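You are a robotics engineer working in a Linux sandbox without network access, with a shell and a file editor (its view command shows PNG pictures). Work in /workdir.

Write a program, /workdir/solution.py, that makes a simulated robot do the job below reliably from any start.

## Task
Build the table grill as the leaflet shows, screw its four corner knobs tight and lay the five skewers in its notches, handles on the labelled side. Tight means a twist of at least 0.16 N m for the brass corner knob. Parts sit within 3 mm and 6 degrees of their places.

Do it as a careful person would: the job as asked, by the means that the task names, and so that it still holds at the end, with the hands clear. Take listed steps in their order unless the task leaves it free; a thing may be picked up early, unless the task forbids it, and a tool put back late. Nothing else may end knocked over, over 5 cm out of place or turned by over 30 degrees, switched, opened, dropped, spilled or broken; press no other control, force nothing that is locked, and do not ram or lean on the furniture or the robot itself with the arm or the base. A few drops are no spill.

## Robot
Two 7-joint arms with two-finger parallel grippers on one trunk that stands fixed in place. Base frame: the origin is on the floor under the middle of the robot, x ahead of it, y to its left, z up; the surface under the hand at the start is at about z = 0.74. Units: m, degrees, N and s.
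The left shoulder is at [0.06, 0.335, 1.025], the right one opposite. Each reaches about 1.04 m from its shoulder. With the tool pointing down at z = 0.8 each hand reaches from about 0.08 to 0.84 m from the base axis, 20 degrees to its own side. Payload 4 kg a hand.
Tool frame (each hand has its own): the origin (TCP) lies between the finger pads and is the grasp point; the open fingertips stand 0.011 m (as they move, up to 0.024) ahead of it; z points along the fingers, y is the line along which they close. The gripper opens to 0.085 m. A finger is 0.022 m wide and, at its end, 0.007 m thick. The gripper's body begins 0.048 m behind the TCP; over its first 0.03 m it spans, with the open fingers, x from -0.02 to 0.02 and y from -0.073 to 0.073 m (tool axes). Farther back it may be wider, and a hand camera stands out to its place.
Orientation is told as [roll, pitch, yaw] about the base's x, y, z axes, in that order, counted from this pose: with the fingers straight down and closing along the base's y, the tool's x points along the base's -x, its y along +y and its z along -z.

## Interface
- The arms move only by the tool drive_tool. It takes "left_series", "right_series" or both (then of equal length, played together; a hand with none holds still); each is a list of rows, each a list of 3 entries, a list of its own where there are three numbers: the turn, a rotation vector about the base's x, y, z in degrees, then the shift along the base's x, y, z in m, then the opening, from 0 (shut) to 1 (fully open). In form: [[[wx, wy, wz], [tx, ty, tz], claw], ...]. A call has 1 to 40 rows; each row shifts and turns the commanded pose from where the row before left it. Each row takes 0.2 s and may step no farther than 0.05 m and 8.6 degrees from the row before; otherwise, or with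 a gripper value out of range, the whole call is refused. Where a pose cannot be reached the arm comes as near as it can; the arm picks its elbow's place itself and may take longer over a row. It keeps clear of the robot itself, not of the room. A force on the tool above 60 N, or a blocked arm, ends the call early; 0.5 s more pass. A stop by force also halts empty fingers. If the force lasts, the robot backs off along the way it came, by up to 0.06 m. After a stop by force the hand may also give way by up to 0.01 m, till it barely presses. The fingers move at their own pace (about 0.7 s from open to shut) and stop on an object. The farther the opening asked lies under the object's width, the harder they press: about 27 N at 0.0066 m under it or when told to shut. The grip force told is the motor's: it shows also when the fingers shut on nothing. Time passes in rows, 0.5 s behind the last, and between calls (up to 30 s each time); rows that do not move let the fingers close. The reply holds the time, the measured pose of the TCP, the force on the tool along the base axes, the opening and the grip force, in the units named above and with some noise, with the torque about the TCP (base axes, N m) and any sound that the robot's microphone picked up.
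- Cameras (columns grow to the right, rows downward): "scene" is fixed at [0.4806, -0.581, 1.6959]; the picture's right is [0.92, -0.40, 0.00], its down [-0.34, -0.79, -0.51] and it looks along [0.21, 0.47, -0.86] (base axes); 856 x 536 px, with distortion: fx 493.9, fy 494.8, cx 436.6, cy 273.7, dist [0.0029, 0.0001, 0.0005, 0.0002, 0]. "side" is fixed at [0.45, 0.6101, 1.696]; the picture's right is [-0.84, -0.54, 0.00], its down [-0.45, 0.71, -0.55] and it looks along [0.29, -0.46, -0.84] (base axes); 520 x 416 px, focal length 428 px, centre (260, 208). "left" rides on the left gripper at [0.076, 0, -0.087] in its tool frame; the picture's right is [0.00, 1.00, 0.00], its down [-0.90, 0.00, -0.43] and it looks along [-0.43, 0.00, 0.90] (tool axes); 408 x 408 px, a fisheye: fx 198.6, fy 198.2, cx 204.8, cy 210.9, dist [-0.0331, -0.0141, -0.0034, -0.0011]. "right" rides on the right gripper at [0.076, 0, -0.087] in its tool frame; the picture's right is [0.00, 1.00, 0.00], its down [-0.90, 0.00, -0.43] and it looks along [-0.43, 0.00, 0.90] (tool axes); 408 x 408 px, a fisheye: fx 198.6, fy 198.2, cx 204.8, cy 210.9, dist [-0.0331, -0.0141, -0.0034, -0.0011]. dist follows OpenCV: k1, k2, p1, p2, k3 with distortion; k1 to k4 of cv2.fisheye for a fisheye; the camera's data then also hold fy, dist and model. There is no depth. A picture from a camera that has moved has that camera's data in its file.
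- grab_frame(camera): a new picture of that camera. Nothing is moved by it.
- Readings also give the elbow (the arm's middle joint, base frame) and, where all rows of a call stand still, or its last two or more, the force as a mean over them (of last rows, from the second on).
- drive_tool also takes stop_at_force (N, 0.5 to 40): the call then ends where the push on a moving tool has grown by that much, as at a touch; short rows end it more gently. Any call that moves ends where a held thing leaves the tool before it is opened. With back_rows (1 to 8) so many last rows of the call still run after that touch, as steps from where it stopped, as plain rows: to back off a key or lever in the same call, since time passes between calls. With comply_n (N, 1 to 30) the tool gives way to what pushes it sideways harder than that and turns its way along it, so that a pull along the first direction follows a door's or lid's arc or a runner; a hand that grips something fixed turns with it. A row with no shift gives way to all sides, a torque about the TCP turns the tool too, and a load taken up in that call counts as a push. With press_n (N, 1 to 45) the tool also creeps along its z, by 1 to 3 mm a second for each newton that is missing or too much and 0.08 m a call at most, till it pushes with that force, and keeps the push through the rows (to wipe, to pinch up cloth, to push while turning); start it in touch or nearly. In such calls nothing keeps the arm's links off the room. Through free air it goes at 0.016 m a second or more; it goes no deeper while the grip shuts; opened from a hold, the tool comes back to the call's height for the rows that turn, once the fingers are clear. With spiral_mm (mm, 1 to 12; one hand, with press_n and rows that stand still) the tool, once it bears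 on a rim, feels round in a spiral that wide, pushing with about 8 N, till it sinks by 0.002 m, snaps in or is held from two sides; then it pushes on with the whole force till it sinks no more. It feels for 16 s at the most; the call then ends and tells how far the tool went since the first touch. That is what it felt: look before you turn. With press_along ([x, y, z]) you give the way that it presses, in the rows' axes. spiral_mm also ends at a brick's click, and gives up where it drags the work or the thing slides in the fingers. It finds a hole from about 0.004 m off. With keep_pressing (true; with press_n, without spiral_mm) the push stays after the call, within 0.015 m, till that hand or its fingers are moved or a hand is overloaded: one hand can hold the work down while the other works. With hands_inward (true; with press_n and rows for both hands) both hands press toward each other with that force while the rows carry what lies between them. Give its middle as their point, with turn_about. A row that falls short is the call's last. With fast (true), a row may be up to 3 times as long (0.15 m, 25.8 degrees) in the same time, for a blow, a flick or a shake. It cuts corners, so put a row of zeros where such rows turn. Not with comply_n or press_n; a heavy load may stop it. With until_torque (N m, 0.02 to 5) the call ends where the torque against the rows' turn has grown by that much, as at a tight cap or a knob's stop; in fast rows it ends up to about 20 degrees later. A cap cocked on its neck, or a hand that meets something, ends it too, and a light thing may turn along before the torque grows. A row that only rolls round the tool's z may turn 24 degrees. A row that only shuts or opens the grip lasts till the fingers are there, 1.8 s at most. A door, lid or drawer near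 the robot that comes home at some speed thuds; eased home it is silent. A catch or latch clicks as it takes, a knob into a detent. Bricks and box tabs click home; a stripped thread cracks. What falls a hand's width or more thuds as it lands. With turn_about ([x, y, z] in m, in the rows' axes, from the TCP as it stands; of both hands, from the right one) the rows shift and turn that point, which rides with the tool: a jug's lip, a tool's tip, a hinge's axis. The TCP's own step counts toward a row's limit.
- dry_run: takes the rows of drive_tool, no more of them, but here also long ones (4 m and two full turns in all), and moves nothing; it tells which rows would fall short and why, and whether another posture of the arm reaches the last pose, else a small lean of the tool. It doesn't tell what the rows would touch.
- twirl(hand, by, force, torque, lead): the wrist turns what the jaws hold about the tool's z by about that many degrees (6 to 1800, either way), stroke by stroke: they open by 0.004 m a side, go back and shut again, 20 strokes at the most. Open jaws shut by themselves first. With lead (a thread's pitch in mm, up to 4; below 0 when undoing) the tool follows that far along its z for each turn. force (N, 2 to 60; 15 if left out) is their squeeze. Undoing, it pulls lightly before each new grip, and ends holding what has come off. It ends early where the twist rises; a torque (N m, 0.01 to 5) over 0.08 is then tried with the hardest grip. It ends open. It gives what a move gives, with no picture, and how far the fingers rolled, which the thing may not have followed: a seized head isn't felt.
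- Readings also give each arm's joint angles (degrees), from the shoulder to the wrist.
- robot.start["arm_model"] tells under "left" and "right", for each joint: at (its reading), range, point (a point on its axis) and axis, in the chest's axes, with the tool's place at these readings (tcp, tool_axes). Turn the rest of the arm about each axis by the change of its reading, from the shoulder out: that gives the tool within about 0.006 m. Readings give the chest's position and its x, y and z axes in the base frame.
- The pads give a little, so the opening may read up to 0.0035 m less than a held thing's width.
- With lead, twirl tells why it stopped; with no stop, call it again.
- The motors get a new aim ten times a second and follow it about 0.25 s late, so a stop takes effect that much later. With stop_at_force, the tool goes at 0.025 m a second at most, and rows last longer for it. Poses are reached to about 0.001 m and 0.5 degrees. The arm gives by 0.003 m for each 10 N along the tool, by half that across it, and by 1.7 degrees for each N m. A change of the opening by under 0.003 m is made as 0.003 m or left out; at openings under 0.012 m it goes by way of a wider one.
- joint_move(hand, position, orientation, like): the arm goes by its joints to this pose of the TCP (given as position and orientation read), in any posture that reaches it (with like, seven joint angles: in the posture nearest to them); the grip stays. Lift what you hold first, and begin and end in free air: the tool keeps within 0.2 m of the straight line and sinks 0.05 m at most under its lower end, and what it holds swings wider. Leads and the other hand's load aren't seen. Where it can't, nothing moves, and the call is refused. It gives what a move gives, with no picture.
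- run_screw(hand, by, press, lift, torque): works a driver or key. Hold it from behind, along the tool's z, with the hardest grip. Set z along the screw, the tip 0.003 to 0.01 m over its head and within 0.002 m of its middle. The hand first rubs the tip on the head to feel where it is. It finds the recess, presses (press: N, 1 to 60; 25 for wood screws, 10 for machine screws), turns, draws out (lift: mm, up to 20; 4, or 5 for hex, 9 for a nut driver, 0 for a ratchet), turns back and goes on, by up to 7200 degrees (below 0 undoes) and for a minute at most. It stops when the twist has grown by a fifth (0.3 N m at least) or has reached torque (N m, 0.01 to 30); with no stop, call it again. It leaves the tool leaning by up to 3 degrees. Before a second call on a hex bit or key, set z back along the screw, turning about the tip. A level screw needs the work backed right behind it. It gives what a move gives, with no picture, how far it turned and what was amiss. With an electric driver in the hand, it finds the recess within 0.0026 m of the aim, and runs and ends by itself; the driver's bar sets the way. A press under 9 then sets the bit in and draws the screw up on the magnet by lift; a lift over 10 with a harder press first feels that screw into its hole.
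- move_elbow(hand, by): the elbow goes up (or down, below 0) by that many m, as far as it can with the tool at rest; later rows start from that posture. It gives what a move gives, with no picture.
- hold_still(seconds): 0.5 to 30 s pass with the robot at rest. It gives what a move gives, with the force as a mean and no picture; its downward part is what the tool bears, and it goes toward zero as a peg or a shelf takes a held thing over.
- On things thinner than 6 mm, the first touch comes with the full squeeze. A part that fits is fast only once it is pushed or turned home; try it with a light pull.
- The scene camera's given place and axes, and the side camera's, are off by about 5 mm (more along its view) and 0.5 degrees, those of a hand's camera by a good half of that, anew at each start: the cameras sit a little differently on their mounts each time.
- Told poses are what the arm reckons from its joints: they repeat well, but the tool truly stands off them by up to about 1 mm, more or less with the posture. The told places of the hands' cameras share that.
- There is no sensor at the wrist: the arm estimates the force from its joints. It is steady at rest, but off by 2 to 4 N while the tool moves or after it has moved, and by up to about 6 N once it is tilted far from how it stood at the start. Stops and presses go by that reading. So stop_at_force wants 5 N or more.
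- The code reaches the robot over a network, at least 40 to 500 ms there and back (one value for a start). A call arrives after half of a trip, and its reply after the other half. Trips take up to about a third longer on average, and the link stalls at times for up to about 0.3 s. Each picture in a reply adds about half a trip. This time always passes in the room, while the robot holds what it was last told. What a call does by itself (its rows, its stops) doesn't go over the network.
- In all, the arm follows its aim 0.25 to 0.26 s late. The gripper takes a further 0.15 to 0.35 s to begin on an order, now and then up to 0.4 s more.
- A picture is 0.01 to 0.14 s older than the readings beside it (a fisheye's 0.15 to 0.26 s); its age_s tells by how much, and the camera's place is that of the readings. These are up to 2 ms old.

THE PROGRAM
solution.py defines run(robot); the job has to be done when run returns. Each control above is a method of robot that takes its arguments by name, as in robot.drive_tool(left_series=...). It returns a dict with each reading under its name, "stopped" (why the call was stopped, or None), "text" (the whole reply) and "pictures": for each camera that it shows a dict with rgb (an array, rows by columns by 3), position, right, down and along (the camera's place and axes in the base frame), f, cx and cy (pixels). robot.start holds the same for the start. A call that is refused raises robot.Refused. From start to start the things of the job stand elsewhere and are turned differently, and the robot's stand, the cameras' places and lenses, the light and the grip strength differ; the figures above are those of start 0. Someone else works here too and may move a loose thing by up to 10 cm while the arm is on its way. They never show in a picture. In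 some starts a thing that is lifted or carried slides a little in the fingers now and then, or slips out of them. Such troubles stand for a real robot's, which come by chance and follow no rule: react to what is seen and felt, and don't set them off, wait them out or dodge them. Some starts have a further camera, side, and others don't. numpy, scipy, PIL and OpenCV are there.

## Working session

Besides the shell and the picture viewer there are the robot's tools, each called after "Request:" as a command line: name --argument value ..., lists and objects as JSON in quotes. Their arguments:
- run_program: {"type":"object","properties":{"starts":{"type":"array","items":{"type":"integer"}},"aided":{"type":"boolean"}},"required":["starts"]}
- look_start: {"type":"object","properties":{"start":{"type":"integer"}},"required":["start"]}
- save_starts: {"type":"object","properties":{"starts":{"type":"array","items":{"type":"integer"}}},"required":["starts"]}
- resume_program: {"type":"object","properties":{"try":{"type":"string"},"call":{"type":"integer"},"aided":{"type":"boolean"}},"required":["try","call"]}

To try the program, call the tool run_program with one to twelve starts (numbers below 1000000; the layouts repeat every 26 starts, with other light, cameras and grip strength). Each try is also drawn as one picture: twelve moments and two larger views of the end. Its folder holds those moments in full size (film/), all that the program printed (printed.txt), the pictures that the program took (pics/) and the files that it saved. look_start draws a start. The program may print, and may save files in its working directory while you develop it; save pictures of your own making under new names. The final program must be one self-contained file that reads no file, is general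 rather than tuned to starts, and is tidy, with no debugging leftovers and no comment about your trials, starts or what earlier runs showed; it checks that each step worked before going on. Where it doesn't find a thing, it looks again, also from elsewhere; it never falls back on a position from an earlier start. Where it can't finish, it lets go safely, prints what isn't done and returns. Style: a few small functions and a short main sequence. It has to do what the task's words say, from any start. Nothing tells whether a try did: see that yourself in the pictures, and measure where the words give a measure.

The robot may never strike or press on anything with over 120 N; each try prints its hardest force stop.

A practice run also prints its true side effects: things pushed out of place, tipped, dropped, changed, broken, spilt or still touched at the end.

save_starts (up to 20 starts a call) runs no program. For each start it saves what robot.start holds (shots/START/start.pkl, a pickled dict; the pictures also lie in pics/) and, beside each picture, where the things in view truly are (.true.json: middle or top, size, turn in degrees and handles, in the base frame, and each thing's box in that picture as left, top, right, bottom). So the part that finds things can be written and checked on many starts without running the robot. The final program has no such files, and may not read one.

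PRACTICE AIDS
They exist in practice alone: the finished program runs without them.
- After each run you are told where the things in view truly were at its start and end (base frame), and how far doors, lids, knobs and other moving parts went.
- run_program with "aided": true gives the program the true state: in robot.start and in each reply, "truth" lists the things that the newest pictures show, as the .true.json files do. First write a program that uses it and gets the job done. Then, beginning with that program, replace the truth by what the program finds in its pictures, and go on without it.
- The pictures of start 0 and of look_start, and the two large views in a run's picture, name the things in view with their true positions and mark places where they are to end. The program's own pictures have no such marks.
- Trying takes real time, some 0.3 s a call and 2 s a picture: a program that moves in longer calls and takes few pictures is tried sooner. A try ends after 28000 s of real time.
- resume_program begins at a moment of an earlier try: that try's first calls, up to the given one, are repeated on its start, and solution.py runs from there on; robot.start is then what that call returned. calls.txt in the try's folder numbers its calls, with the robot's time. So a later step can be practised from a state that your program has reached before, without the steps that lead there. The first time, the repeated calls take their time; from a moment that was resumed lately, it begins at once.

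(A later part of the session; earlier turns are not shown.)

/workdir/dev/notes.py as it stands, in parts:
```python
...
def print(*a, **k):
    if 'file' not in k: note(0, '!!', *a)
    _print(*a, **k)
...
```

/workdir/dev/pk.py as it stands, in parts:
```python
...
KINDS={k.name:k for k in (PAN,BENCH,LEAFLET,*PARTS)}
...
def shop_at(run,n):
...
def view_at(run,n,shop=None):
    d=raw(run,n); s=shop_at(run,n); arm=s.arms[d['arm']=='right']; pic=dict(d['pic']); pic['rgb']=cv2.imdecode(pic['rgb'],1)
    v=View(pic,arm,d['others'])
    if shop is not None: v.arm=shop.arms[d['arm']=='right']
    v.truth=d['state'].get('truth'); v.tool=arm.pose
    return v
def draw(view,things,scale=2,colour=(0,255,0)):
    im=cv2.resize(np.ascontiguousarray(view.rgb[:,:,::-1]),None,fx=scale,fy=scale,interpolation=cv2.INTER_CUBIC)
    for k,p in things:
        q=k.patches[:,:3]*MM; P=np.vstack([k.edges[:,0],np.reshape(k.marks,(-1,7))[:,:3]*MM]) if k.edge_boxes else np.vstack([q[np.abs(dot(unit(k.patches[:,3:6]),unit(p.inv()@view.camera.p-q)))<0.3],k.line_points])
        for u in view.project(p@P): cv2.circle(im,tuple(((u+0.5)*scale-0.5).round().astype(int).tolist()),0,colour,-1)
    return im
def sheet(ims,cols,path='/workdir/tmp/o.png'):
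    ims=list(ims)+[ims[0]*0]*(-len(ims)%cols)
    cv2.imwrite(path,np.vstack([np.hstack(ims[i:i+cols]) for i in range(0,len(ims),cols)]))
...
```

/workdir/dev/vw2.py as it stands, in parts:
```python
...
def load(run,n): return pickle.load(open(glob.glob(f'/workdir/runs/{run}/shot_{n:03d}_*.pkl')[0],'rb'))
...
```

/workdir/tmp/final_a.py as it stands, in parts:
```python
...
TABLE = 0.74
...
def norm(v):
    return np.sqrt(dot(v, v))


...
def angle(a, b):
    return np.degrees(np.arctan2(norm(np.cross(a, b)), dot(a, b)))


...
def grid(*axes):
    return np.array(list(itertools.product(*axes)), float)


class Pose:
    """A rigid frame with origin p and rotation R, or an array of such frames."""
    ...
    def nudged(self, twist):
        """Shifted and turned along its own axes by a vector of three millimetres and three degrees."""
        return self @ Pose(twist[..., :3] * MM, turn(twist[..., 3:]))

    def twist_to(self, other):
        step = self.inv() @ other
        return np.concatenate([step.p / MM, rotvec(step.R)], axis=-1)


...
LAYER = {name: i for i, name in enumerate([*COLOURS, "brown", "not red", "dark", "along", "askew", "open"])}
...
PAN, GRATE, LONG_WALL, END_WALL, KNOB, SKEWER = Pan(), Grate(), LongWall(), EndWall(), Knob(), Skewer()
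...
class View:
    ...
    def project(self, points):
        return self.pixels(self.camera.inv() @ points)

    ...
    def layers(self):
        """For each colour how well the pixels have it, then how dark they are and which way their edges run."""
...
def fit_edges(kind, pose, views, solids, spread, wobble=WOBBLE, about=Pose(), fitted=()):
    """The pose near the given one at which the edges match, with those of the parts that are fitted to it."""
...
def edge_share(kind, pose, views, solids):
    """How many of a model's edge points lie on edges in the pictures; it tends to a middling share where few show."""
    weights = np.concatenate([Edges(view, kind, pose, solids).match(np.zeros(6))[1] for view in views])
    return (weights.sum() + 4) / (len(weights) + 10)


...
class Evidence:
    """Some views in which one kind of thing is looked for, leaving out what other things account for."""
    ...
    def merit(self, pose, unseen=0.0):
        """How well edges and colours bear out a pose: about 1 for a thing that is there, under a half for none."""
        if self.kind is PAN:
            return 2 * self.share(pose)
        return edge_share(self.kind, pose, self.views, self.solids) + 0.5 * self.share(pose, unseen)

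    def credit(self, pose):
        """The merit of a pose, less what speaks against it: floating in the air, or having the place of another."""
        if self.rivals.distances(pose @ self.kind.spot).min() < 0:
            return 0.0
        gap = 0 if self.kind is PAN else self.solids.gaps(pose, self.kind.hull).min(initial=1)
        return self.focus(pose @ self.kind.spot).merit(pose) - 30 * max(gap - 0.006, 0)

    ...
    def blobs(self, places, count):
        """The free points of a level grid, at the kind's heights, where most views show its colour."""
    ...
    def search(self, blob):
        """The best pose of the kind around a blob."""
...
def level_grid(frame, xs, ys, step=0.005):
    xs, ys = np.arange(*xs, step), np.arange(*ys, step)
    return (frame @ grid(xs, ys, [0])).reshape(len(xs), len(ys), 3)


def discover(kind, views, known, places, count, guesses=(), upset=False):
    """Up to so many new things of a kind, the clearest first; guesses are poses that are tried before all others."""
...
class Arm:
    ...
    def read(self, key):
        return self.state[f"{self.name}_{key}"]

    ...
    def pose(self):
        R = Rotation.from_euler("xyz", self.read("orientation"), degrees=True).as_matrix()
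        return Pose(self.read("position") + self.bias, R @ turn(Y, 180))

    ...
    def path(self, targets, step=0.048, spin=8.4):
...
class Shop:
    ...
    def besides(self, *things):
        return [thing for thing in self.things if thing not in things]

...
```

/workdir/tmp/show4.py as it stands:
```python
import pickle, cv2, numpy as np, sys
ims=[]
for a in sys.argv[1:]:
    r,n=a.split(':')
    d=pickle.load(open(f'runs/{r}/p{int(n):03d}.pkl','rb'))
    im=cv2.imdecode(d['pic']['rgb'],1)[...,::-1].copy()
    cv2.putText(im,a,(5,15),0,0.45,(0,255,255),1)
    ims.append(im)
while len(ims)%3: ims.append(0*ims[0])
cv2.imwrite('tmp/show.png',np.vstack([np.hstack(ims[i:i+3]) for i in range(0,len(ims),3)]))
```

```bash
cd /workdir; f() { n=$(grep -n "STAGED DROP $2" runs/029_start$1/log.txt | head -1 | cut -d: -f1); tail -n +$n runs/029_start$1/log.txt | grep "STAGED\|plan\|!!\|found\|gone\|misfit\|gap" | head -$3 | cut -c1-135; echo; }; f 80 skewer 26; f 89 skewer 24; f 99 grate 16
```

```text
 136 c106 p23 STAGED DROP skewer 3 [ 669. -434.  887.]
 137 c106 p23 !! While fitting grate 1: the skewer has slipped from the hand.
 146 c109 p26   found skewer [ 761. -414.  787.] 
 146 c110 p26 plan grate left 1.3 True [760. 347. 746.] lean 20 slant 0 
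 158 c112 p28 plan grate left 1.4 True [760. 346. 746.] lean 20 slant 0 
 173 c115 p29   gap 0.0122 short [-0.3  0.3 -0.2  0.2 -0.2 -0.2]
 176 c115 p29 STAGED DROP grate 6 [760. 346. 776.]
 178 c115 p29 !! While fitting grate 1: the grate has slipped from the hand.
 186 c116 p32   found grate [ 706. -136.  791.] 
 186 c116 p32 plan grate right 0.2 True [ 706. -134.  784.] lean 0 slant 0 
 196 c119 p34 gone grate 0.00 0.01 [ 706. -134.  784.]
 196 c119 p34 !! While fitting grate 1: the grate is not where it was.
 239 c133 p47   found grate [759. 346. 755.] 
 239 c134 p47 plan grate left 1.1 True [600. 365. 745.] lean 20 slant 0 
 261 c137 p49 plan grate left 1.1 True [600. 365. 746.] lean 20 slant 0 
 277 c139 p50   gap 0.0122 short [-0.4 -0.3  0.6 -0.2 -0.  -0.1]
 305 c144 p53 misfit grate 0.36
 305 c145 p53 plan grate left 1.0 True [759. 346. 747.] lean 20 slant 0 
 316 c147 p55 plan grate left 1.7 True [760. 346. 746.] lean 20 slant 0 
 330 c150 p56   gap 0.0122 short [-0.3 -1.  -0.4 -0.2  0.   0.4]
 356 c154 p59 misfit grate 0.40
 356 c156 p59 plan long wall right 3.5 True [670. 146. 778.] lean 44 slant 0 
 373 c158 p61 plan long wall right 3.4 True [670. 145. 778.] lean 44 slant 0 
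 387 c160 p62   gap 0.0019 short [-0.8  0.2  0.6  0.1  0.   0.1]
 394 c160 p62 STAGED DROP long wall 12 [ 546.   41. 1076.]
 395 c160 p62 !! While fitting long wall 1: the long wall has slipped from the hand.

2538 c376 p307 STAGED DROP skewer 10 [591.  77. 891.]
2539 c376 p307 !! While fitting skewer 1: the skewer has slipped from the hand.
2555 c379 p310   found skewer [ 697. -127.  821.] 
2555 c380 p310 plan skewer right 2.3 True [ 606. -314.  761.] lean 12 slant 0 
2572 c381 p312 plan skewer right 2.8 True [ 604. -314.  759.] lean 12 slant 0 
2585 c382 p313   gap 0.0046 short [-0.2  0.8 -0.   0.3  0.1  0. ]
2630 c388 p320 misfit skewer 0.34
2630 c389 p320 plan skewer right 1.3 True [ 605. -359.  761.] lean 12 slant 0 
2642 c390 p322 plan skewer right 1.8 True [ 605. -359.  759.] lean 12 slant 0 
2656 c391 p323   gap 0.0046 short [-0.1 -0.3 -0.7 -0.2  0.1  0.2]
2698 c397 p330 gone skewer 0.44 0.29 [592.  32. 859.]
2698 c397 p330 !! While fitting skewer 2: the skewer is not where it was.
2717 c400 p333   found skewer [687.  32. 843.] 
2717 c400 p333 plan skewer left 0.2 True [592.  33. 844.] lean 12 slant 0 
2728 c403 p335 misfit skewer 0.19
2728 c404 p335 plan skewer right 2.9 True [ 605. -403.  760.] lean 12 slant 0 
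2739 c405 p337 plan skewer right 2.8 True [ 605. -403.  760.] lean 12 slant 0 
2752 c405 p338   gap 0.0046 short [ 0.1  0.7 -0.2 -0.1 -0.   0.1]
2797 c412 p345 misfit skewer 0.16
2797 c413 p345 plan skewer right 4.4 True [667. -40. 841.] lean 24 slant 0 
2808 c414 p347 gone skewer -0.03 -0.05 [667. -40. 841.]
2808 c414 p347 !! While fitting skewer 4: the skewer is not where it was.
2956 c438 p380   found skewer [685.  10. 821.] 
2956 c438 p380 plan skewer right 4.8 True [ 505. -577.  746.] lean 12 slant 0 

 226 c114 p42 STAGED DROP grate 10 [663. 132. 929.]
 227 c114 p42 !! While fitting grate 2: the grate has slipped from the hand.
 235 c119 p45   found grate [726. 100. 797.] 
 235 c119 p45 plan grate left 0.1 True [726. 100. 789.] lean 10 slant 0 
 245 c121 p47 misfit grate 8.37
 245 c121 p47 plan grate left 0.5 True [725.  99. 786.] lean 10 slant 0 
 249 c124 p48 gone grate 0.71 0.42 [725.  99. 786.]
 249 c124 p48 !! While fitting grate 2: the grate is not where it was.
 261 c129 p51   found grate [725. 101. 796.] 
 261 c129 p51 plan grate left 0.3 True [725. 101. 788.] lean 10 slant 0 
 271 c132 p53 misfit grate 8.67
 271 c132 p53 plan grate left 0.8 True [725. 102. 788.] lean 10 slant 0 
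 276 c134 p54 gone grate 0.60 0.36 [725. 102. 788.]
 276 c134 p54 !! While fitting grate 2: the grate is not where it was.
 290 c140 p57   found grate [725.  99. 794.] 
 290 c140 p57 plan grate left 0.7 True [725.  99. 786.] lean 20 slant 0 
```

```bash
cd /workdir; python3 tmp/show4.py 029_start99:46 029_start99:47 029_start99:48 029_start89:308 029_start89:310 029_start89:379; python3 - <<'E'
import pickle, numpy as np
np.set_printoptions(precision=3,suppress=True)
for n in (46,48,52,54):
  d=pickle.load(open(f'/workdir/runs/029_start99/p{n:03d}.pkl','rb'))
  for t in d['things']:
    if t[0] in('grate','pan'): print(n,t[0],t[1],t[2].round(2).tolist())
E
grep "!!" runs/029_start80/log.txt | cut -c15-120 | sed -n 4,22p
```

```text
46 pan [0.704 0.035 0.74 ] [[1.0, 0.0, 0.0], [-0.0, 1.0, 0.0], [0.0, 0.0, 1.0]]
46 grate [ 0.704 -0.026  0.773] [[1.0, 0.0, 0.0], [-0.0, 1.0, 0.0], [0.0, 0.0, 1.0]]
46 grate [0.726 0.1   0.783] [[-0.99, -0.17, 0.0], [0.17, -0.99, -0.0], [0.0, -0.0, 1.0]]
48 pan [0.704 0.035 0.74 ] [[1.0, 0.0, 0.0], [-0.0, 1.0, 0.0], [0.0, 0.0, 1.0]]
48 grate [ 0.704 -0.026  0.773] [[1.0, 0.0, 0.0], [-0.0, 1.0, 0.0], [0.0, 0.0, 1.0]]
48 grate [0.725 0.099 0.78 ] [[-0.99, -0.17, -0.0], [0.17, -0.99, -0.0], [-0.0, -0.0, 1.0]]
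52 pan [0.704 0.035 0.74 ] [[1.0, 0.0, 0.0], [-0.0, 1.0, 0.0], [0.0, 0.0, 1.0]]
52 grate [ 0.704 -0.026  0.773] [[1.0, 0.0, 0.0], [-0.0, 1.0, 0.0], [0.0, 0.0, 1.0]]
52 grate [0.725 0.101 0.782] [[-0.99, -0.17, 0.0], [0.17, -0.99, 0.0], [0.0, 0.0, 1.0]]
54 pan [0.704 0.035 0.74 ] [[1.0, 0.0, 0.0], [-0.0, 1.0, 0.0], [0.0, 0.0, 1.0]]
54 grate [ 0.704 -0.026  0.773] [[1.0, 0.0, 0.0], [-0.0, 1.0, 0.0], [0.0, 0.0, 1.0]]
54 grate [0.726 0.102 0.782] [[0.99, 0.17, -0.0], [-0.17, 0.99, -0.01], [0.0, 0.01, 1.0]]
!! While fitting long wall 1: the long wall has slipped from the hand.
 !! While fitting end wall 2: the end wall has slipped from the hand.
 !! While fitting knob 2: the knob has slipped from the hand.
 !! While fitting knob 3: the knob has slipped from the hand.
 !! While fitting skewer 2: the skewer is not where it was.
 !! While fitting skewer 3: the skewer is not where it was.
 !! While fitting skewer 4: the skewer is not where it was.
 !! While fitting skewer 4: the skewer is not where it was.
 !! While fitting skewer 5: the skewer is not where it was.
 !! While fitting skewer 5: the skewer is not where it was.
 !! While fitting skewer 5: the skewer is not where it was.
 !! While fitting skewer 5: the skewer is not where it was.
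 !! Not done: fitting skewer 5, the last look.
```

View /workdir/tmp/show.png

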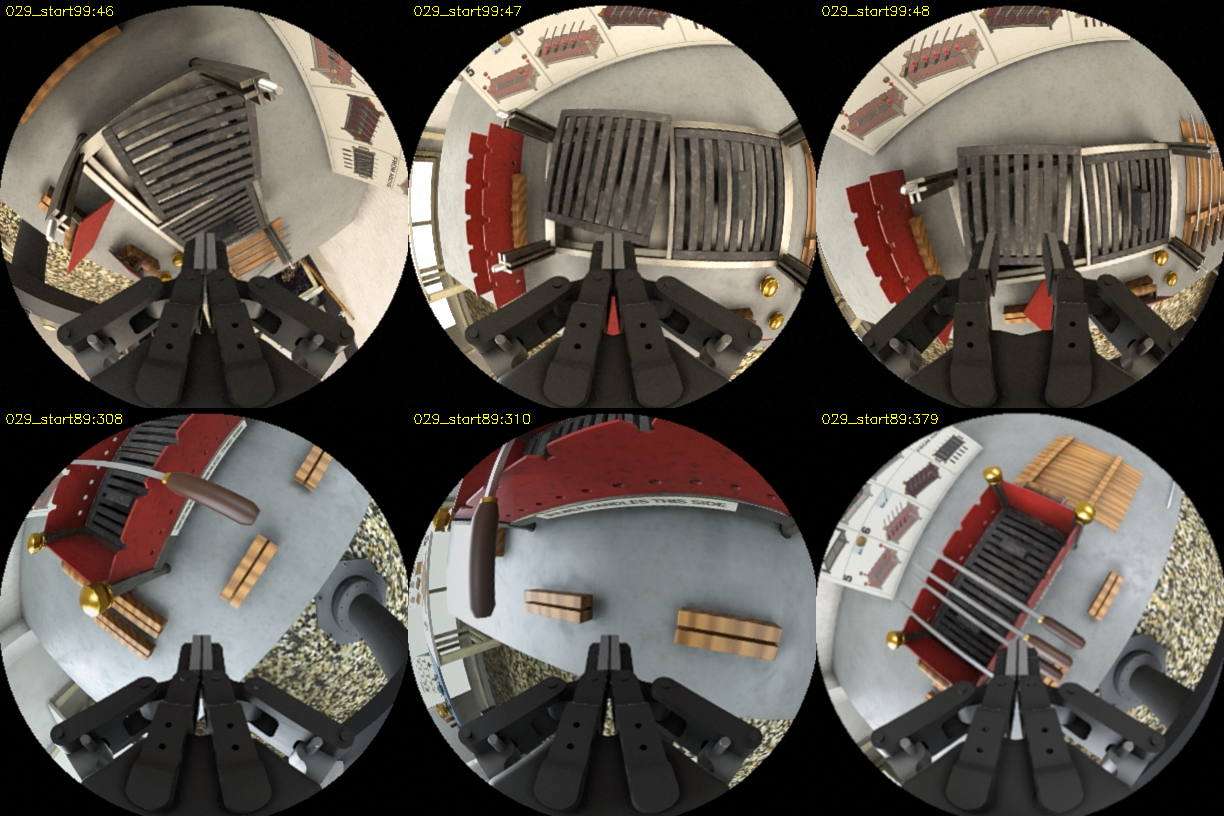

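```bash
cd /workdir; cat dev/pk.py; cat tmp/ed.py; grep -n -A6 "STAGED DROP skewer" runs/029_start89/log.txt | cut -c1-140; nproc
```

```text
import sys,time,pickle,os,glob; sys.path.insert(0,'/workdir/dev'); import vw
for f in sorted(glob.glob('/workdir/src/[a-z]_*.py')): exec(compile(open(f).read(),f,'exec'))
DEBUG=os.environ.get('D')
np.set_printoptions(precision=1, suppress=True, linewidth=200)
def note(level,*a):
    if DEBUG: print('   ',*a)
def judge(*a,**k): pass
KINDS={k.name:k for k in (PAN,BENCH,LEAFLET,*PARTS)}
class FakeRobot: pass
def raw(run,n): return pickle.load(open('/workdir/runs/%s/p%03d.pkl'%(run,n),'rb'))
def shop_at(run,n):
    d=raw(run,n); r=FakeRobot(); r.start=d['state']; shop=Shop(r)
    for a in shop.arms:
        p,R,a.bias,a.white=d['arms'][a.name]; a.eye=Pose(p,turn(rotvec(R)))
    for name,p,R,seated,held in d['things']:
        t=Thing(KINDS[name],Pose(p,turn(rotvec(R)))); t.seat=True if seated else None; t.held=held; shop.things.append(t)
        if name=='pan': shop.pan=t
        if name=='bench': shop.bench=t
    shop.truth=d['state'].get('truth')
    return shop
def view_at(run,n,shop=None):
    d=raw(run,n); s=shop_at(run,n); arm=s.arms[d['arm']=='right']; pic=dict(d['pic']); pic['rgb']=cv2.imdecode(pic['rgb'],1)
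    v=View(pic,arm,d['others'])
    if shop is not None: v.arm=shop.arms[d['arm']=='right']
    v.truth=d['state'].get('truth'); v.tool=arm.pose
    return v
def draw(view,things,scale=2,colour=(0,255,0)):
    im=cv2.resize(np.ascontiguousarray(view.rgb[:,:,::-1]),None,fx=scale,fy=scale,interpolation=cv2.INTER_CUBIC)
    for k,p in things:
        q=k.patches[:,:3]*MM; P=np.vstack([k.edges[:,0],np.reshape(k.marks,(-1,7))[:,:3]*MM]) if k.edge_boxes else np.vstack([q[np.abs(dot(unit(k.patches[:,3:6]),unit(p.inv()@view.camera.p-q)))<0.3],k.line_points])
        for u in view.project(p@P): cv2.circle(im,tuple(((u+0.5)*scale-0.5).round().astype(int).tolist()),0,colour,-1)
    return im
def sheet(ims,cols,path='/workdir/tmp/o.png'):
    ims=list(ims)+[ims[0]*0]*(-len(ims)%cols)
    cv2.imwrite(path,np.vstack([np.hstack(ims[i:i+cols]) for i in range(0,len(ims),cols)]))
TRUE = {'pan': ('pan', (0, 0, 0.061), 90), 'grate': ('grate', (0, 0, 0.014), 90), 'long wall': ('notched', (0, 0, 0.035), 0),
        'end wall': ('end wall', (0, -0.014, 0.035), 0), 'knob': ('knob', (0, 0, 0.01175), None), 'skewer': ('skewer', (0, 0, 0), 90)}
def err(kind,pose,truth):
    key,centre,dyaw=TRUE[kind.name]; c=pose@vec(*centre); near=[t for t in truth if key in t['name']]
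    if not near: return np.full(5,np.nan)
    t=min(near,key=lambda t:norm(t['centre']-c)); yaw=np.degrees(np.arctan2(pose.x[1],pose.x[0]))
    return np.r_[(c-t['centre'])*1000, 0 if dyaw is None else (yaw-t['yaw']-dyaw+90)%180-90, angle(pose.z,Z)-t['tilt']]
if __name__=='__main__':
    run=sys.argv[1]; ims=[]
    for n in sys.argv[2:]:
        n=int(n); v=view_at(run,n); s=shop_at(run,n)
        im=draw(v,[(t.kind,t.pose) for t in s.things if t.kind not in (BENCH,)] if not os.environ.get('N') else [],float(os.environ.get('S',1.5)))
        cv2.putText(im,str(n),(5,20),0,0.7,(255,255,255),2); ims.append(im)
    sheet(ims,min(len(ims),int(os.environ.get('C',3))))
def sub(f,a,b,c=1):
    s=open(f).read(); assert s.count(a)>=1,(f,a); open(f,'w').write(s.replace(a,b,c))
def between(f,a,b,new):
    s=open(f).read(); i=s.index(a); j=s.index(b,i+1) if b else len(s); open(f,'w').write(s[:i]+new+s[j:])
A,B,C,D,E,F,G=['/workdir/src/'+n for n in ('a_geometry.py','b_parts.py','c_vision.py','d_arms.py','e_shop.py','f_plan.py','g_skills.py')]
755:2538 c376 p307 STAGED DROP skewer 10 [591.  77. 891.]
756-2539 c376 p307 !! While fitting skewer 1: the skewer has slipped from the hand.
757-2539 c376 p307     travel right 1 0 0.002
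758-2543 c377 p307     travel left 1 0 0.020
759-2547 c377 p308     travel left 1 0 0.013
760-2551 c377 p309     travel left 1 1 -0.003
761-2555 c379 p310     skewer 0.66 0.47 0.45 0.27 0.25 0.24 0.14
2
```

```bash
cd /workdir; cat > tmp/w2.py <<'E'
import sys; sys.path.insert(0,'/workdir/dev')
from pk import *
run='029_start89'
shop=shop_at(run,310); views=[view_at(run,n,shop) for n in (308,309,310)]
print([(t.kind.name,(t.middle*1000).round()) for t in shop.things if t.kind is SKEWER])
places=level_grid(Pose((0.591,0.077,TABLE)),(-0.15,0.15),(-0.15,0.15),0.004)
ev=Evidence(SKEWER,views,shop.things)
items=[]
for b in ev.blobs(places,4):
    p=ev.search(b); print((b*1000).round(),(p@SKEWER.spot*1000).round(),(p.p*1000).round(),'%.2f'%ev.credit(p), '%.2f'%ev.merit(p)); items.append((SKEWER,p))
ims=[draw(v,items,1) for v in views]
run='029_start99'
shop=shop_at(run,48); views=[view_at(run,n,shop) for n in (46,47,48)]
g=[t for t in shop.things if t.kind is GRATE and not t.seat][0]
ev=Evidence(GRATE,views,shop.besides(g))
print('merit',ev.merit(g.pose),edge_share(GRATE,g.pose,views,ev.solids))
best=None
rng=np.random.default_rng(0)
for i in range(25):
    p=fit_edges(GRATE,g.pose.nudged(rng.normal(size=6)*(6,8,4,4,4,2)),views,ev.solids,GRATE.spread/2); m=ev.merit(p)
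    if best is None or m>best[0]: best=m,p
print(best[0],g.pose.twist_to(best[1]),best[1].p*1000)
ims+=[cv2.resize(draw(v,[],3)[200:850,300:950],(408,408)) for v in views]
sheet(ims,3)
E
python3 tmp/w2.py
```

```text
[('skewer', array([ 605., -359.,  761.])), ('skewer', array([ 606., -314.,  761.])), ('skewer', array([ 605., -403.,  760.])), ('skewer', array([ 505., -577.,  746.]))]
[665. -37. 840.] [665. -32. 841.] [ 696. -119.  821.] 0.68 0.68
[737.  -9. 790.] [746.  -6. 782.] [654.   3. 807.] 0.48 0.48
[693.  -1. 840.] [687. -22. 843.] [744.  41. 799.] 0.52 0.52
[685. 215. 760.] [692. 222. 756.] [644. 145. 785.] 0.21 0.21
merit 0.49115138690413374 0.2717662630402026
0.6908095476298877 [ 0.  13.1  2.  -0.4  0.   0.1] [722.5  86.6 782.1]
```

View /workdir/tmp/o.png

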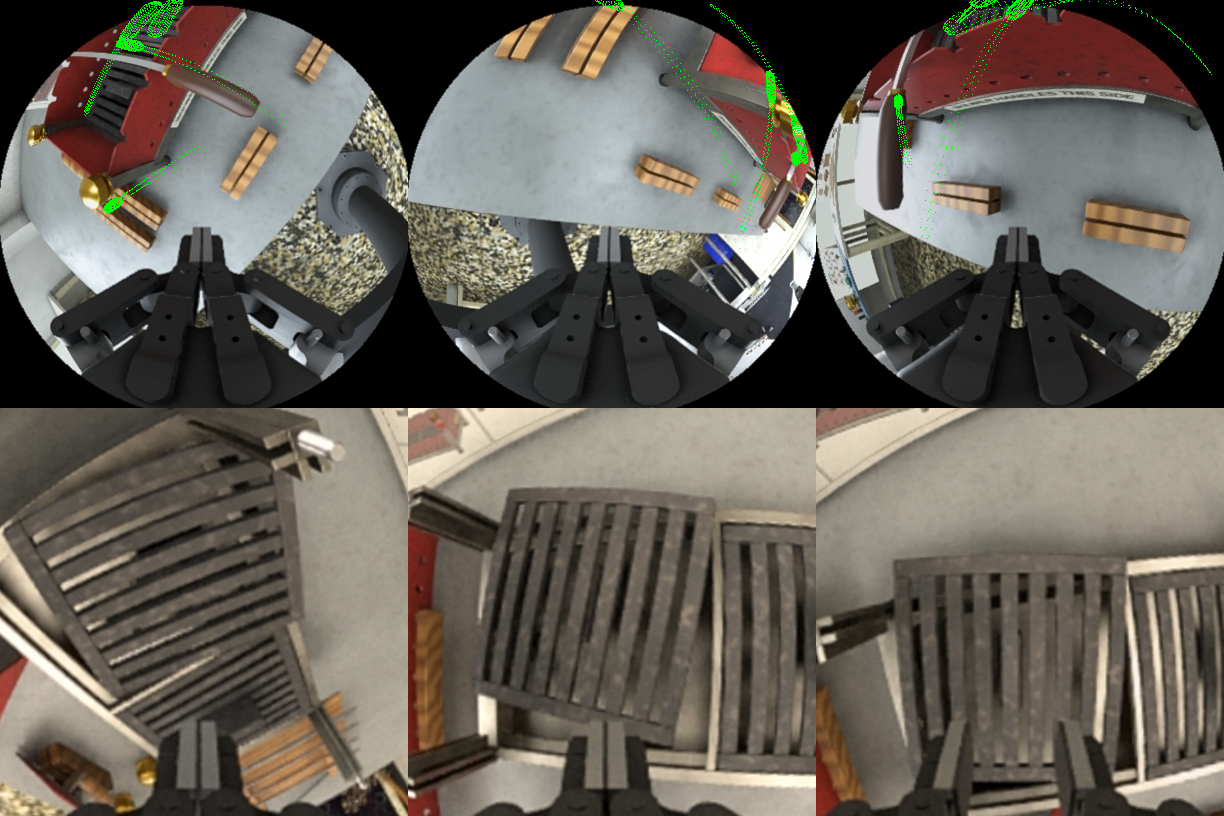

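```bash
cd /workdir; cat > tmp/w3.py <<'E'
import sys; sys.path.insert(0,'/workdir/dev')
from pk import *
run='029_start89'
shop=shop_at(run,310); views=[view_at(run,n,shop) for n in (308,309,310)]
P=grid(np.arange(.45,.8,.004),np.arange(-.2,.3,.004),np.arange(.74,.9,.004))
e=sum(norm(v.project(P)-u) for v,u in zip(views,[(212,88),(772-408,208),(892-816,160)]))
print(P[e.argmin()]*1000,e.min(), shop.pan.pose.p)
ev=Evidence(SKEWER,views,shop.things)
p=ev.search(P[e.argmin()]); print(p.p*1000,ev.credit(p))
ims=[cv2.cvtColor((ev.layers[v][LAYER['handle']].astype(int)+128).astype(np.uint8),cv2.COLOR_GRAY2BGR) for v in views]
sheet(ims,3)
E
python3 tmp/w3.py
```

```text
[590.  16. 852.] 10.11729049937313 [ 0.7 -0.   0.7]
[689.5  18.5 851.7] 0.8802364602394883
```

View /workdir/tmp/o.png

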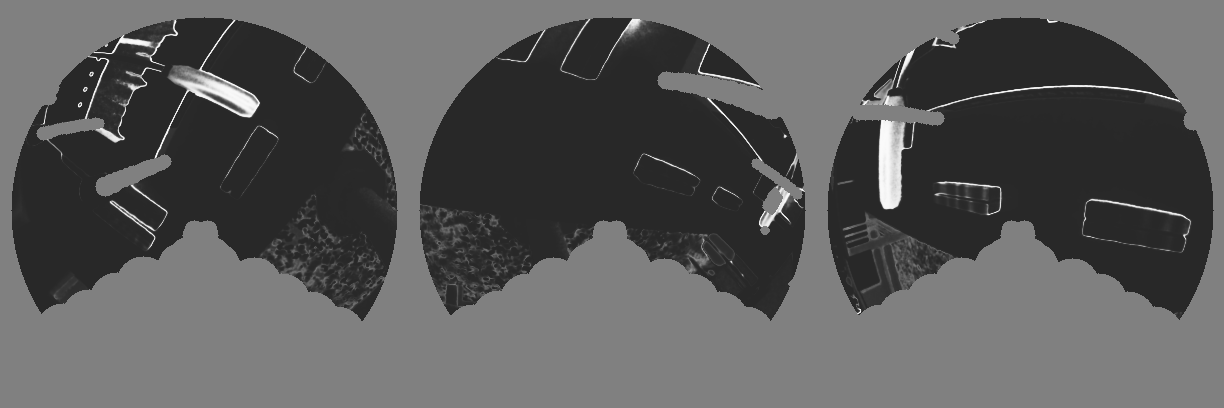

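```bash
cd /workdir; cat > tmp/w4.py <<'E'
import sys,re; sys.path.insert(0,'/workdir/dev')
from pk import *
# every local search after a trouble in run 029/028/027: old heights against fine heights
jobs=[]
for log in sorted(glob.glob('/workdir/runs/02[789]_*/log.txt')):
    L=open(log).read().split('\n'); run=log.split('/')[-2]; seen=collections.Counter()
    for i,l in enumerate(L):
        m=re.search(r'p(\d+) STAGED DROP ([a-z ]+) \d+ \[(.*)\]',l)
        if m: jobs.append((run,int(m[1]),KINDS[m[2]],np.array(m[3].split(),float)/1000))
for run,n,kind,at in jobs[int(sys.argv[1])::2]:
    shop=shop_at(run,n+3); views=[view_at(run,k,shop) for k in (n+1,n+2,n+3)]
    places=level_grid(Pose((*at[:2],TABLE)),(-0.15,0.15),(-0.15,0.15),0.004); out=[]
    old=kind.heights
    for hs,more in ((old,0),(tuple(range(6,125,8)),3)):
        kind.heights=hs; ev=Evidence(kind,views,shop.things)
        ps=[ev.search(b) for b in ev.blobs(places,3+more)]; cs=[ev.credit(p) for p in ps]
        out.append('%s %.2f #%d'%((ps[np.argmax(cs)]@kind.spot*1000).round(),max(cs),np.argmax(cs)) if ps else 'none')
    kind.heights=old
    print(run[4:],n,kind.name,*out,sep=' | ',flush=True)
E
(python3 tmp/w4.py 0 > tmp/w4a.txt & python3 tmp/w4.py 1 > tmp/w4b.txt; wait); sort -t'|' -k3,3 tmp/w4a.txt tmp/w4b.txt
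```

```text
start76 | 110 | end wall | [597. -49. 769.] 1.01 #0 | [597. -49. 769.] 1.01 #3
start80 | 108 | end wall | [ 814. -128.  763.] 0.40 #1 | [832. -51. 766.] 0.40 #3
start86 | 95 | end wall | [565. 363. 742.] 0.87 #0 | [565. 363. 742.] 0.87 #3
start89 | 259 | end wall | [644. 167. 769.] 1.06 #1 | [644. 167. 769.] 1.06 #3
start93 | 78 | end wall | [527. 267. 770.] 1.29 #1 | [527. 267. 770.] 1.29 #1
start76 | 30 | grate | [674. 492. 745.] 0.77 #1 | [674. 492. 745.] 0.77 #1
start77 | 31 | grate | [823. 537. 746.] 1.13 #0 | [823. 537. 746.] 1.13 #1
start78 | 23 | grate | [618. 429. 745.] 0.92 #1 | [618. 429. 745.] 0.92 #3
start79 | 31 | grate | [589. 378. 746.] 0.78 #2 | [589. 378. 746.] 0.78 #2
start80 | 29 | grate | [760. 346. 746.] 1.08 #0 | [760. 346. 746.] 1.08 #3
start83 | 29 | grate | [827. 451. 746.] 0.71 #1 | [827. 451. 746.] 0.71 #1
start86 | 35 | grate | [645.  63. 758.] 0.60 #1 | [635.  61. 760.] 0.66 #4
start89 | 32 | grate | [716. 126. 754.] 0.25 #1 | [721. 131. 767.] 0.30 #1
start91 | 30 | grate | [869. 492. 745.] 0.90 #2 | [869. 492. 745.] 0.90 #2
start93 | 29 | grate | [598. 608. 746.] 1.03 #0 | [598. 608. 746.] 1.03 #0
start96 | 26 | grate | [616. 427. 746.] 0.97 #0 | [616. 427. 746.] 0.97 #0
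start99 | 42 | grate | [737. 116. 767.] 0.49 #0 | [727. 101. 778.] 0.59 #0
start76 | 145 | knob | [648.  31. 755.] 0.66 #0 | [648.  31. 756.] 0.66 #0
start80 | 147 | knob | [ 695. -269.  754.] 0.81 #0 | [ 695. -269.  754.] 0.82 #0
start89 | 277 | knob | [729.  71. 796.] 0.90 #0 | [729.  71. 796.] 0.90 #0
start93 | 128 | knob | [ 762. -347.  755.] 0.85 #0 | [ 762. -347.  755.] 0.85 #0
start76 | 79 | long wall | [643.  61. 775.] 1.12 #0 | [643.  61. 775.] 1.13 #1
start78 | 55 | long wall | [669. 360. 741.] 1.21 #0 | [669. 360. 741.] 1.21 #0
start79 | 48 | long wall | [683. -68. 818.] 0.40 #1 | [663. -80. 819.] 0.41 #3
start80 | 62 | long wall | [582.  36. 800.] 1.08 #1 | [582.  36. 800.] 1.08 #3
start83 | 41 | long wall | [677. 276. 751.] 0.98 #2 | [703. 276. 751.] 0.92 #2
start86 | 89 | long wall | [605. 132. 769.] 1.09 #2 | [605. 132. 769.] 1.09 #1
start89 | 210 | long wall | [658. 246. 778.] 0.71 #1 | [662. 247. 778.] 0.93 #1
start91 | 60 | long wall | [671. 338. 753.] 0.93 #0 | [671. 338. 753.] 1.06 #0
start93 | 48 | long wall | [673. 345. 779.] 1.09 #2 | [673. 345. 796.] 0.64 #4
start96 | 45 | long wall | [507.  77. 751.] 1.15 #1 | [507.  77. 751.] 1.06 #1
start76 | 218 | skewer | [ 591. -200.  747.] 0.84 #1 | [ 591. -200.  748.] 0.85 #1
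start80 | 23 | skewer | [ 669. -407.  772.] 0.69 #0 | [ 669. -407.  773.] 0.83 #0
start89 | 307 | skewer | [665. -32. 841.] 0.68 #0 | [595.  18. 852.] 0.88 #2
start93 | 169 | skewer | [590. 136. 843.] 0.92 #2 | [752. 256. 825.] 0.99 #4
```

```bash
cd /workdir; cat > tmp/w5.py <<'E'
import sys,re; sys.path.insert(0,'/workdir/dev')
from pk import *
run='029_start83'
print(open('/workdir/runs/029_start83/log.txt').read().count('found long wall'))
shop=shop_at(run,44); views=[view_at(run,k,shop) for k in (42,43,44)]
known=[t for t in shop.things if t.kind is not LONG_WALL]
places=level_grid(Pose((0.67,0.27,TABLE)),(-0.15,0.15),(-0.15,0.15),0.004)
homes=[]
found=discover(LONG_WALL,views,known,places,2,homes,True)
for t in found: print((t.middle*1000).round(),angle(t.pose.z,Z).round(),Evidence(LONG_WALL,views,known+[o for o in found if o is not t]).merit(t.pose))
ims=[draw(v,[(t.kind,t.pose) for t in found],1) for v in views]
views=[view_at(run,k,shop) for k in (45,46,48)]
found=discover(LONG_WALL,views,known,places,2,homes,True)
for t in found: print((t.middle*1000).round(),angle(t.pose.z,Z).round(),Evidence(LONG_WALL,views,known+[o for o in found if o is not t]).merit(t.pose))
ims+=[draw(v,[(t.kind,t.pose) for t in found],1) for v in views]
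sheet(ims,3)
SKEWER.heights=(7,20,50,100,113)
for run,n,at in (('029_start89',307,(.591,.077)),('029_start93',169,(.59,.136))):
    shop=shop_at(run,n+3); views=[view_at(run,k,shop) for k in (n+1,n+2,n+3)]
    print([(t.middle*1000).round() for t in discover(SKEWER,views,shop.things,level_grid(Pose((*at,TABLE)),(-0.15,0.15),(-0.15,0.15),0.004),1,[],True)])
E
python3 tmp/w5.py; grep "found long\|!!" runs/029_start83/log.txt | sed -n 4,22p | cut -c1-120
```

```text
3
[672. 271. 782.] 53.0 0.4647167623094959
[670. 278. 774.] 70.0 0.3322791893335033
[670. 269. 783.] 48.0 0.4125862366835693
[676. 275. 779.] 62.0 0.6421573778318659
[array([595.,  18., 852.])]
[array([590., 136., 843.])]
 306 c128 p41 !! While fitting long wall 1: the long wall has slipped from the hand.
 314 c131 p44   found long wall [678. 273. 744.] 
 340 c137 p47 !! While fitting long wall 1: the fingers met something on the way to the long wall.
 369 c144 p50 !! While fitting long wall 1: the fingers met something on the way to the long wall.
 399 c150 p53 !! While fitting long wall 1: the fingers met something on the way to the long wall.
 431 c156 p56 !! While fitting long wall 1: the fingers met something on the way to the long wall.
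 464 c162 p59 !! While fitting long wall 1: the fingers met something on the way to the long wall.
 496 c168 p62 !! While fitting long wall 1: the fingers met something on the way to the long wall.
 524 c173 p65 !! While fitting long wall 1: the fingers met something on the way to the long wall.
 552 c179 p68 !! While fitting long wall 1: the fingers met something on the way to the long wall.
 600 c185 p71 !! While fitting long wall 1: the fingers met something on the way to the long wall.
 629 c190 p74 !! While fitting long wall 1: the fingers met something on the way to the long wall.
 675 c198 p77 !! While fitting long wall 1: the fingers met something on the way to the long wall.
 683 c198 p77 !! Not done: fitting long wall 1, fitting long wall 2, fitting end wall 1, fitting end wall 2, fitting kno
```

View /workdir/tmp/o.png

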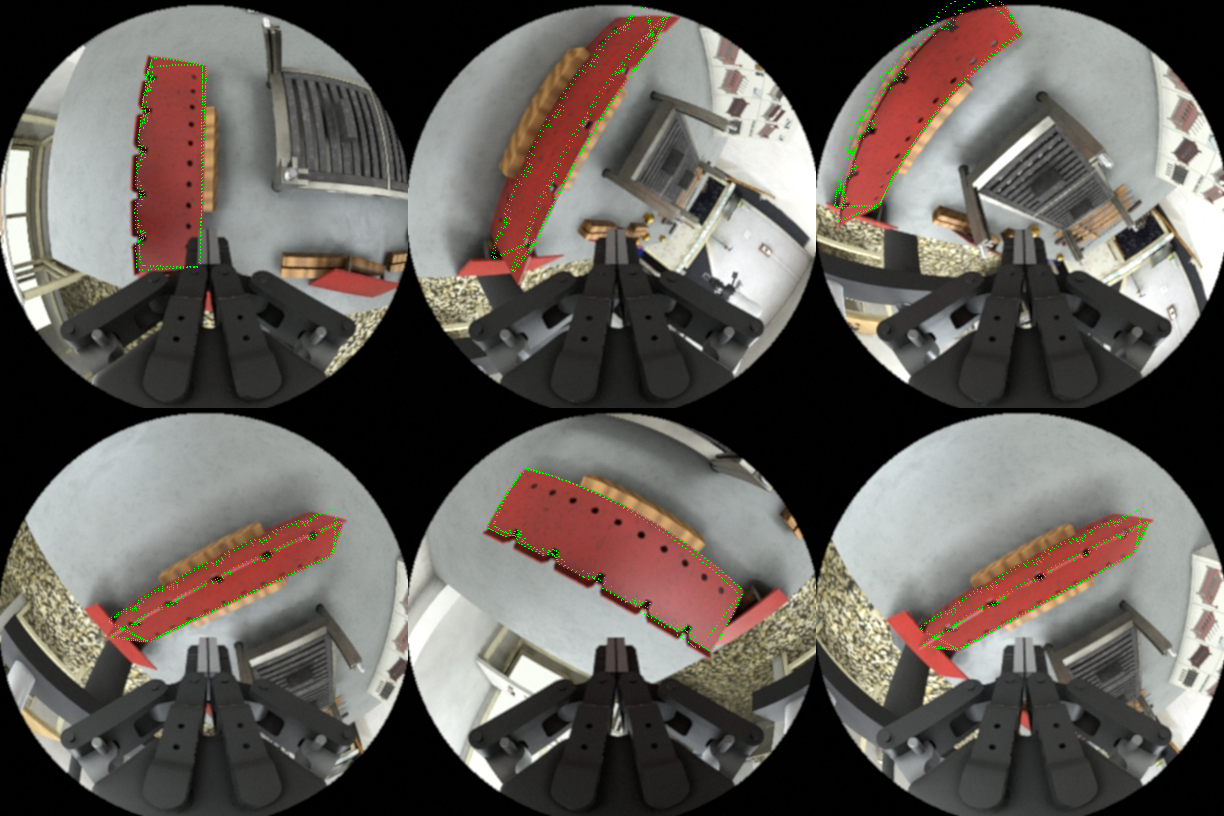

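```bash
cd /workdir; grep "skewer" runs/029_start80/log.txt | grep "plan\|!!\|found\|gone\|misfit\|refined" | sed -n '6,64p' | cut -c1-125 | grep -v "refined.*843\|refined.*842"
```

```text
  76 c101 p20 plan skewer right 12.9 False [ 654. -233.  748.] lean 12 slant 0 [ 663. -569.  745.]
 116 c102 p22   refined 0.67 0.68 skewer [ 749. -244.  745.] 
 116 c106 p22 plan skewer right 13.5 False [ 654. -233.  748.] lean 12 slant 0 [ 770. -520.  745.]
 124 c106 p23   refined 0.84 1.19 skewer [ 749. -244.  745.] 
 137 c106 p23 !! While fitting grate 1: the skewer has slipped from the hand.
 146 c109 p26   found skewer [ 761. -414.  787.] 
1736 c325 p174 plan skewer right 2.0 True [ 605. -365.  760.] lean 12 slant 0 
1742 c326 p176   refined 0.74 0.75 skewer [ 700. -365.  760.] 
1742 c327 p176 plan skewer right 2.2 True [ 605. -365.  759.] lean 12 slant 0 
1746 c327 p177   refined 0.87 1.18 skewer [ 699. -365.  760.] 
1795 c334 p184 misfit skewer 0.09
1795 c336 p184 plan skewer right 0.8 True [ 668. -407.  767.] lean 12 slant 0 
1811 c337 p186 gone skewer 0.41 0.41 [ 668. -407.  767.]
1811 c337 p186 !! While fitting skewer 2: the skewer is not where it was.
1818 c339 p189   found skewer [ 764. -414.  763.] 
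1818 c340 p189 plan skewer right 3.5 True [ 500. -243.  748.] lean 12 slant 0 
1828 c341 p191   refined 0.89 1.10 skewer [ 490. -150.  745.] 
1828 c341 p191 plan skewer right 4.2 True [ 500. -244.  747.] lean 12 slant 0 
1832 c342 p192   refined 0.99 1.24 skewer [ 491. -150.  745.] 
1878 c349 p199 misfit skewer 0.20
1878 c349 p199 plan skewer right 4.1 True [ 605. -409.  760.] lean 12 slant 0 
1889 c350 p201   refined 0.88 0.88 skewer [ 700. -408.  759.] 
1889 c351 p201 plan skewer right 4.7 True [ 605. -410.  760.] lean 12 slant 0 
1893 c351 p202   refined 0.96 1.17 skewer [ 700. -408.  759.] 
1898 c351 p202 !! While fitting skewer 3: the skewer is not where it was.
1907 c353 p205   found skewer [ 700. -408.  760.] 
1907 c353 p205 plan skewer right 4.7 True [ 605. -410.  760.] lean 12 slant 0 
1917 c355 p207   refined 0.82 0.80 skewer [ 700. -409.  761.] 
1917 c355 p207 plan skewer right 4.4 True [ 605. -410.  760.] lean 12 slant 0 
1921 c356 p208   refined 0.88 1.14 skewer [ 699. -408.  760.] 
1968 c362 p215 misfit skewer 0.29
1968 c363 p215 plan skewer right 2.5 True [ 670. -407.  772.] lean 12 slant 0 
1978 c364 p217 gone skewer 0.08 0.07 [ 670. -407.  772.]
1978 c364 p217 !! While fitting skewer 4: the skewer is not where it was.
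2016 c372 p230   found skewer [747. -58. 832.] 
2016 c373 p230 plan skewer right 6.9 True [654. -64. 853.] lean 24 slant 0 
2028 c374 p232 gone skewer 0.58 0.44 [654. -64. 853.]
2028 c374 p232 !! While fitting skewer 4: the skewer is not where it was.
2040 c376 p235   found skewer [674.  -5. 779.] 
2040 c378 p235 plan skewer right 10.2 False [ 812. -447.  759.] lean 12 slant 0 [ 531. -535.  745.]
2051 c379 p237   refined 0.89 0.81 skewer [ 718. -454.  760.] 
2051 c381 p237 plan skewer right 10.3 False [ 813. -446.  759.] lean 12 slant 0 [ 555. -485.  745.]
2056 c382 p238   refined 1.01 1.22 skewer [ 718. -454.  760.] 
2074 c383 p238 plan skewer right 3.5 True [ 546. -390.  749.] lean 12 slant 0 
2080 c384 p240   refined 0.95 1.16 skewer [ 555. -484.  745.] 
2080 c384 p240 plan skewer right 3.6 True [ 545. -390.  749.] lean 12 slant 0 
2085 c385 p241   refined 1.05 1.25 skewer [ 555. -484.  745.] 
2134 c392 p248 misfit skewer 0.10
2134 c396 p248 plan skewer right 14.9 False [611.  62. 755.] lean 24 slant 0 [ 525. -533.  745.]
2148 c398 p250 gone skewer 0.04 0.40 [611.  62. 755.]
2148 c398 p250 !! While fitting skewer 5: the skewer is not where it was.
2162 c399 p253   found skewer [ 555. -111.  837.] 
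2162 c403 p253 plan skewer left 10.2 True [646. -85. 840.] lean 27 slant 12 
2173 c404 p255 gone skewer 0.28 0.19 [646. -85. 840.]
2173 c404 p255 !! While fitting skewer 5: the skewer is not where it was.
```

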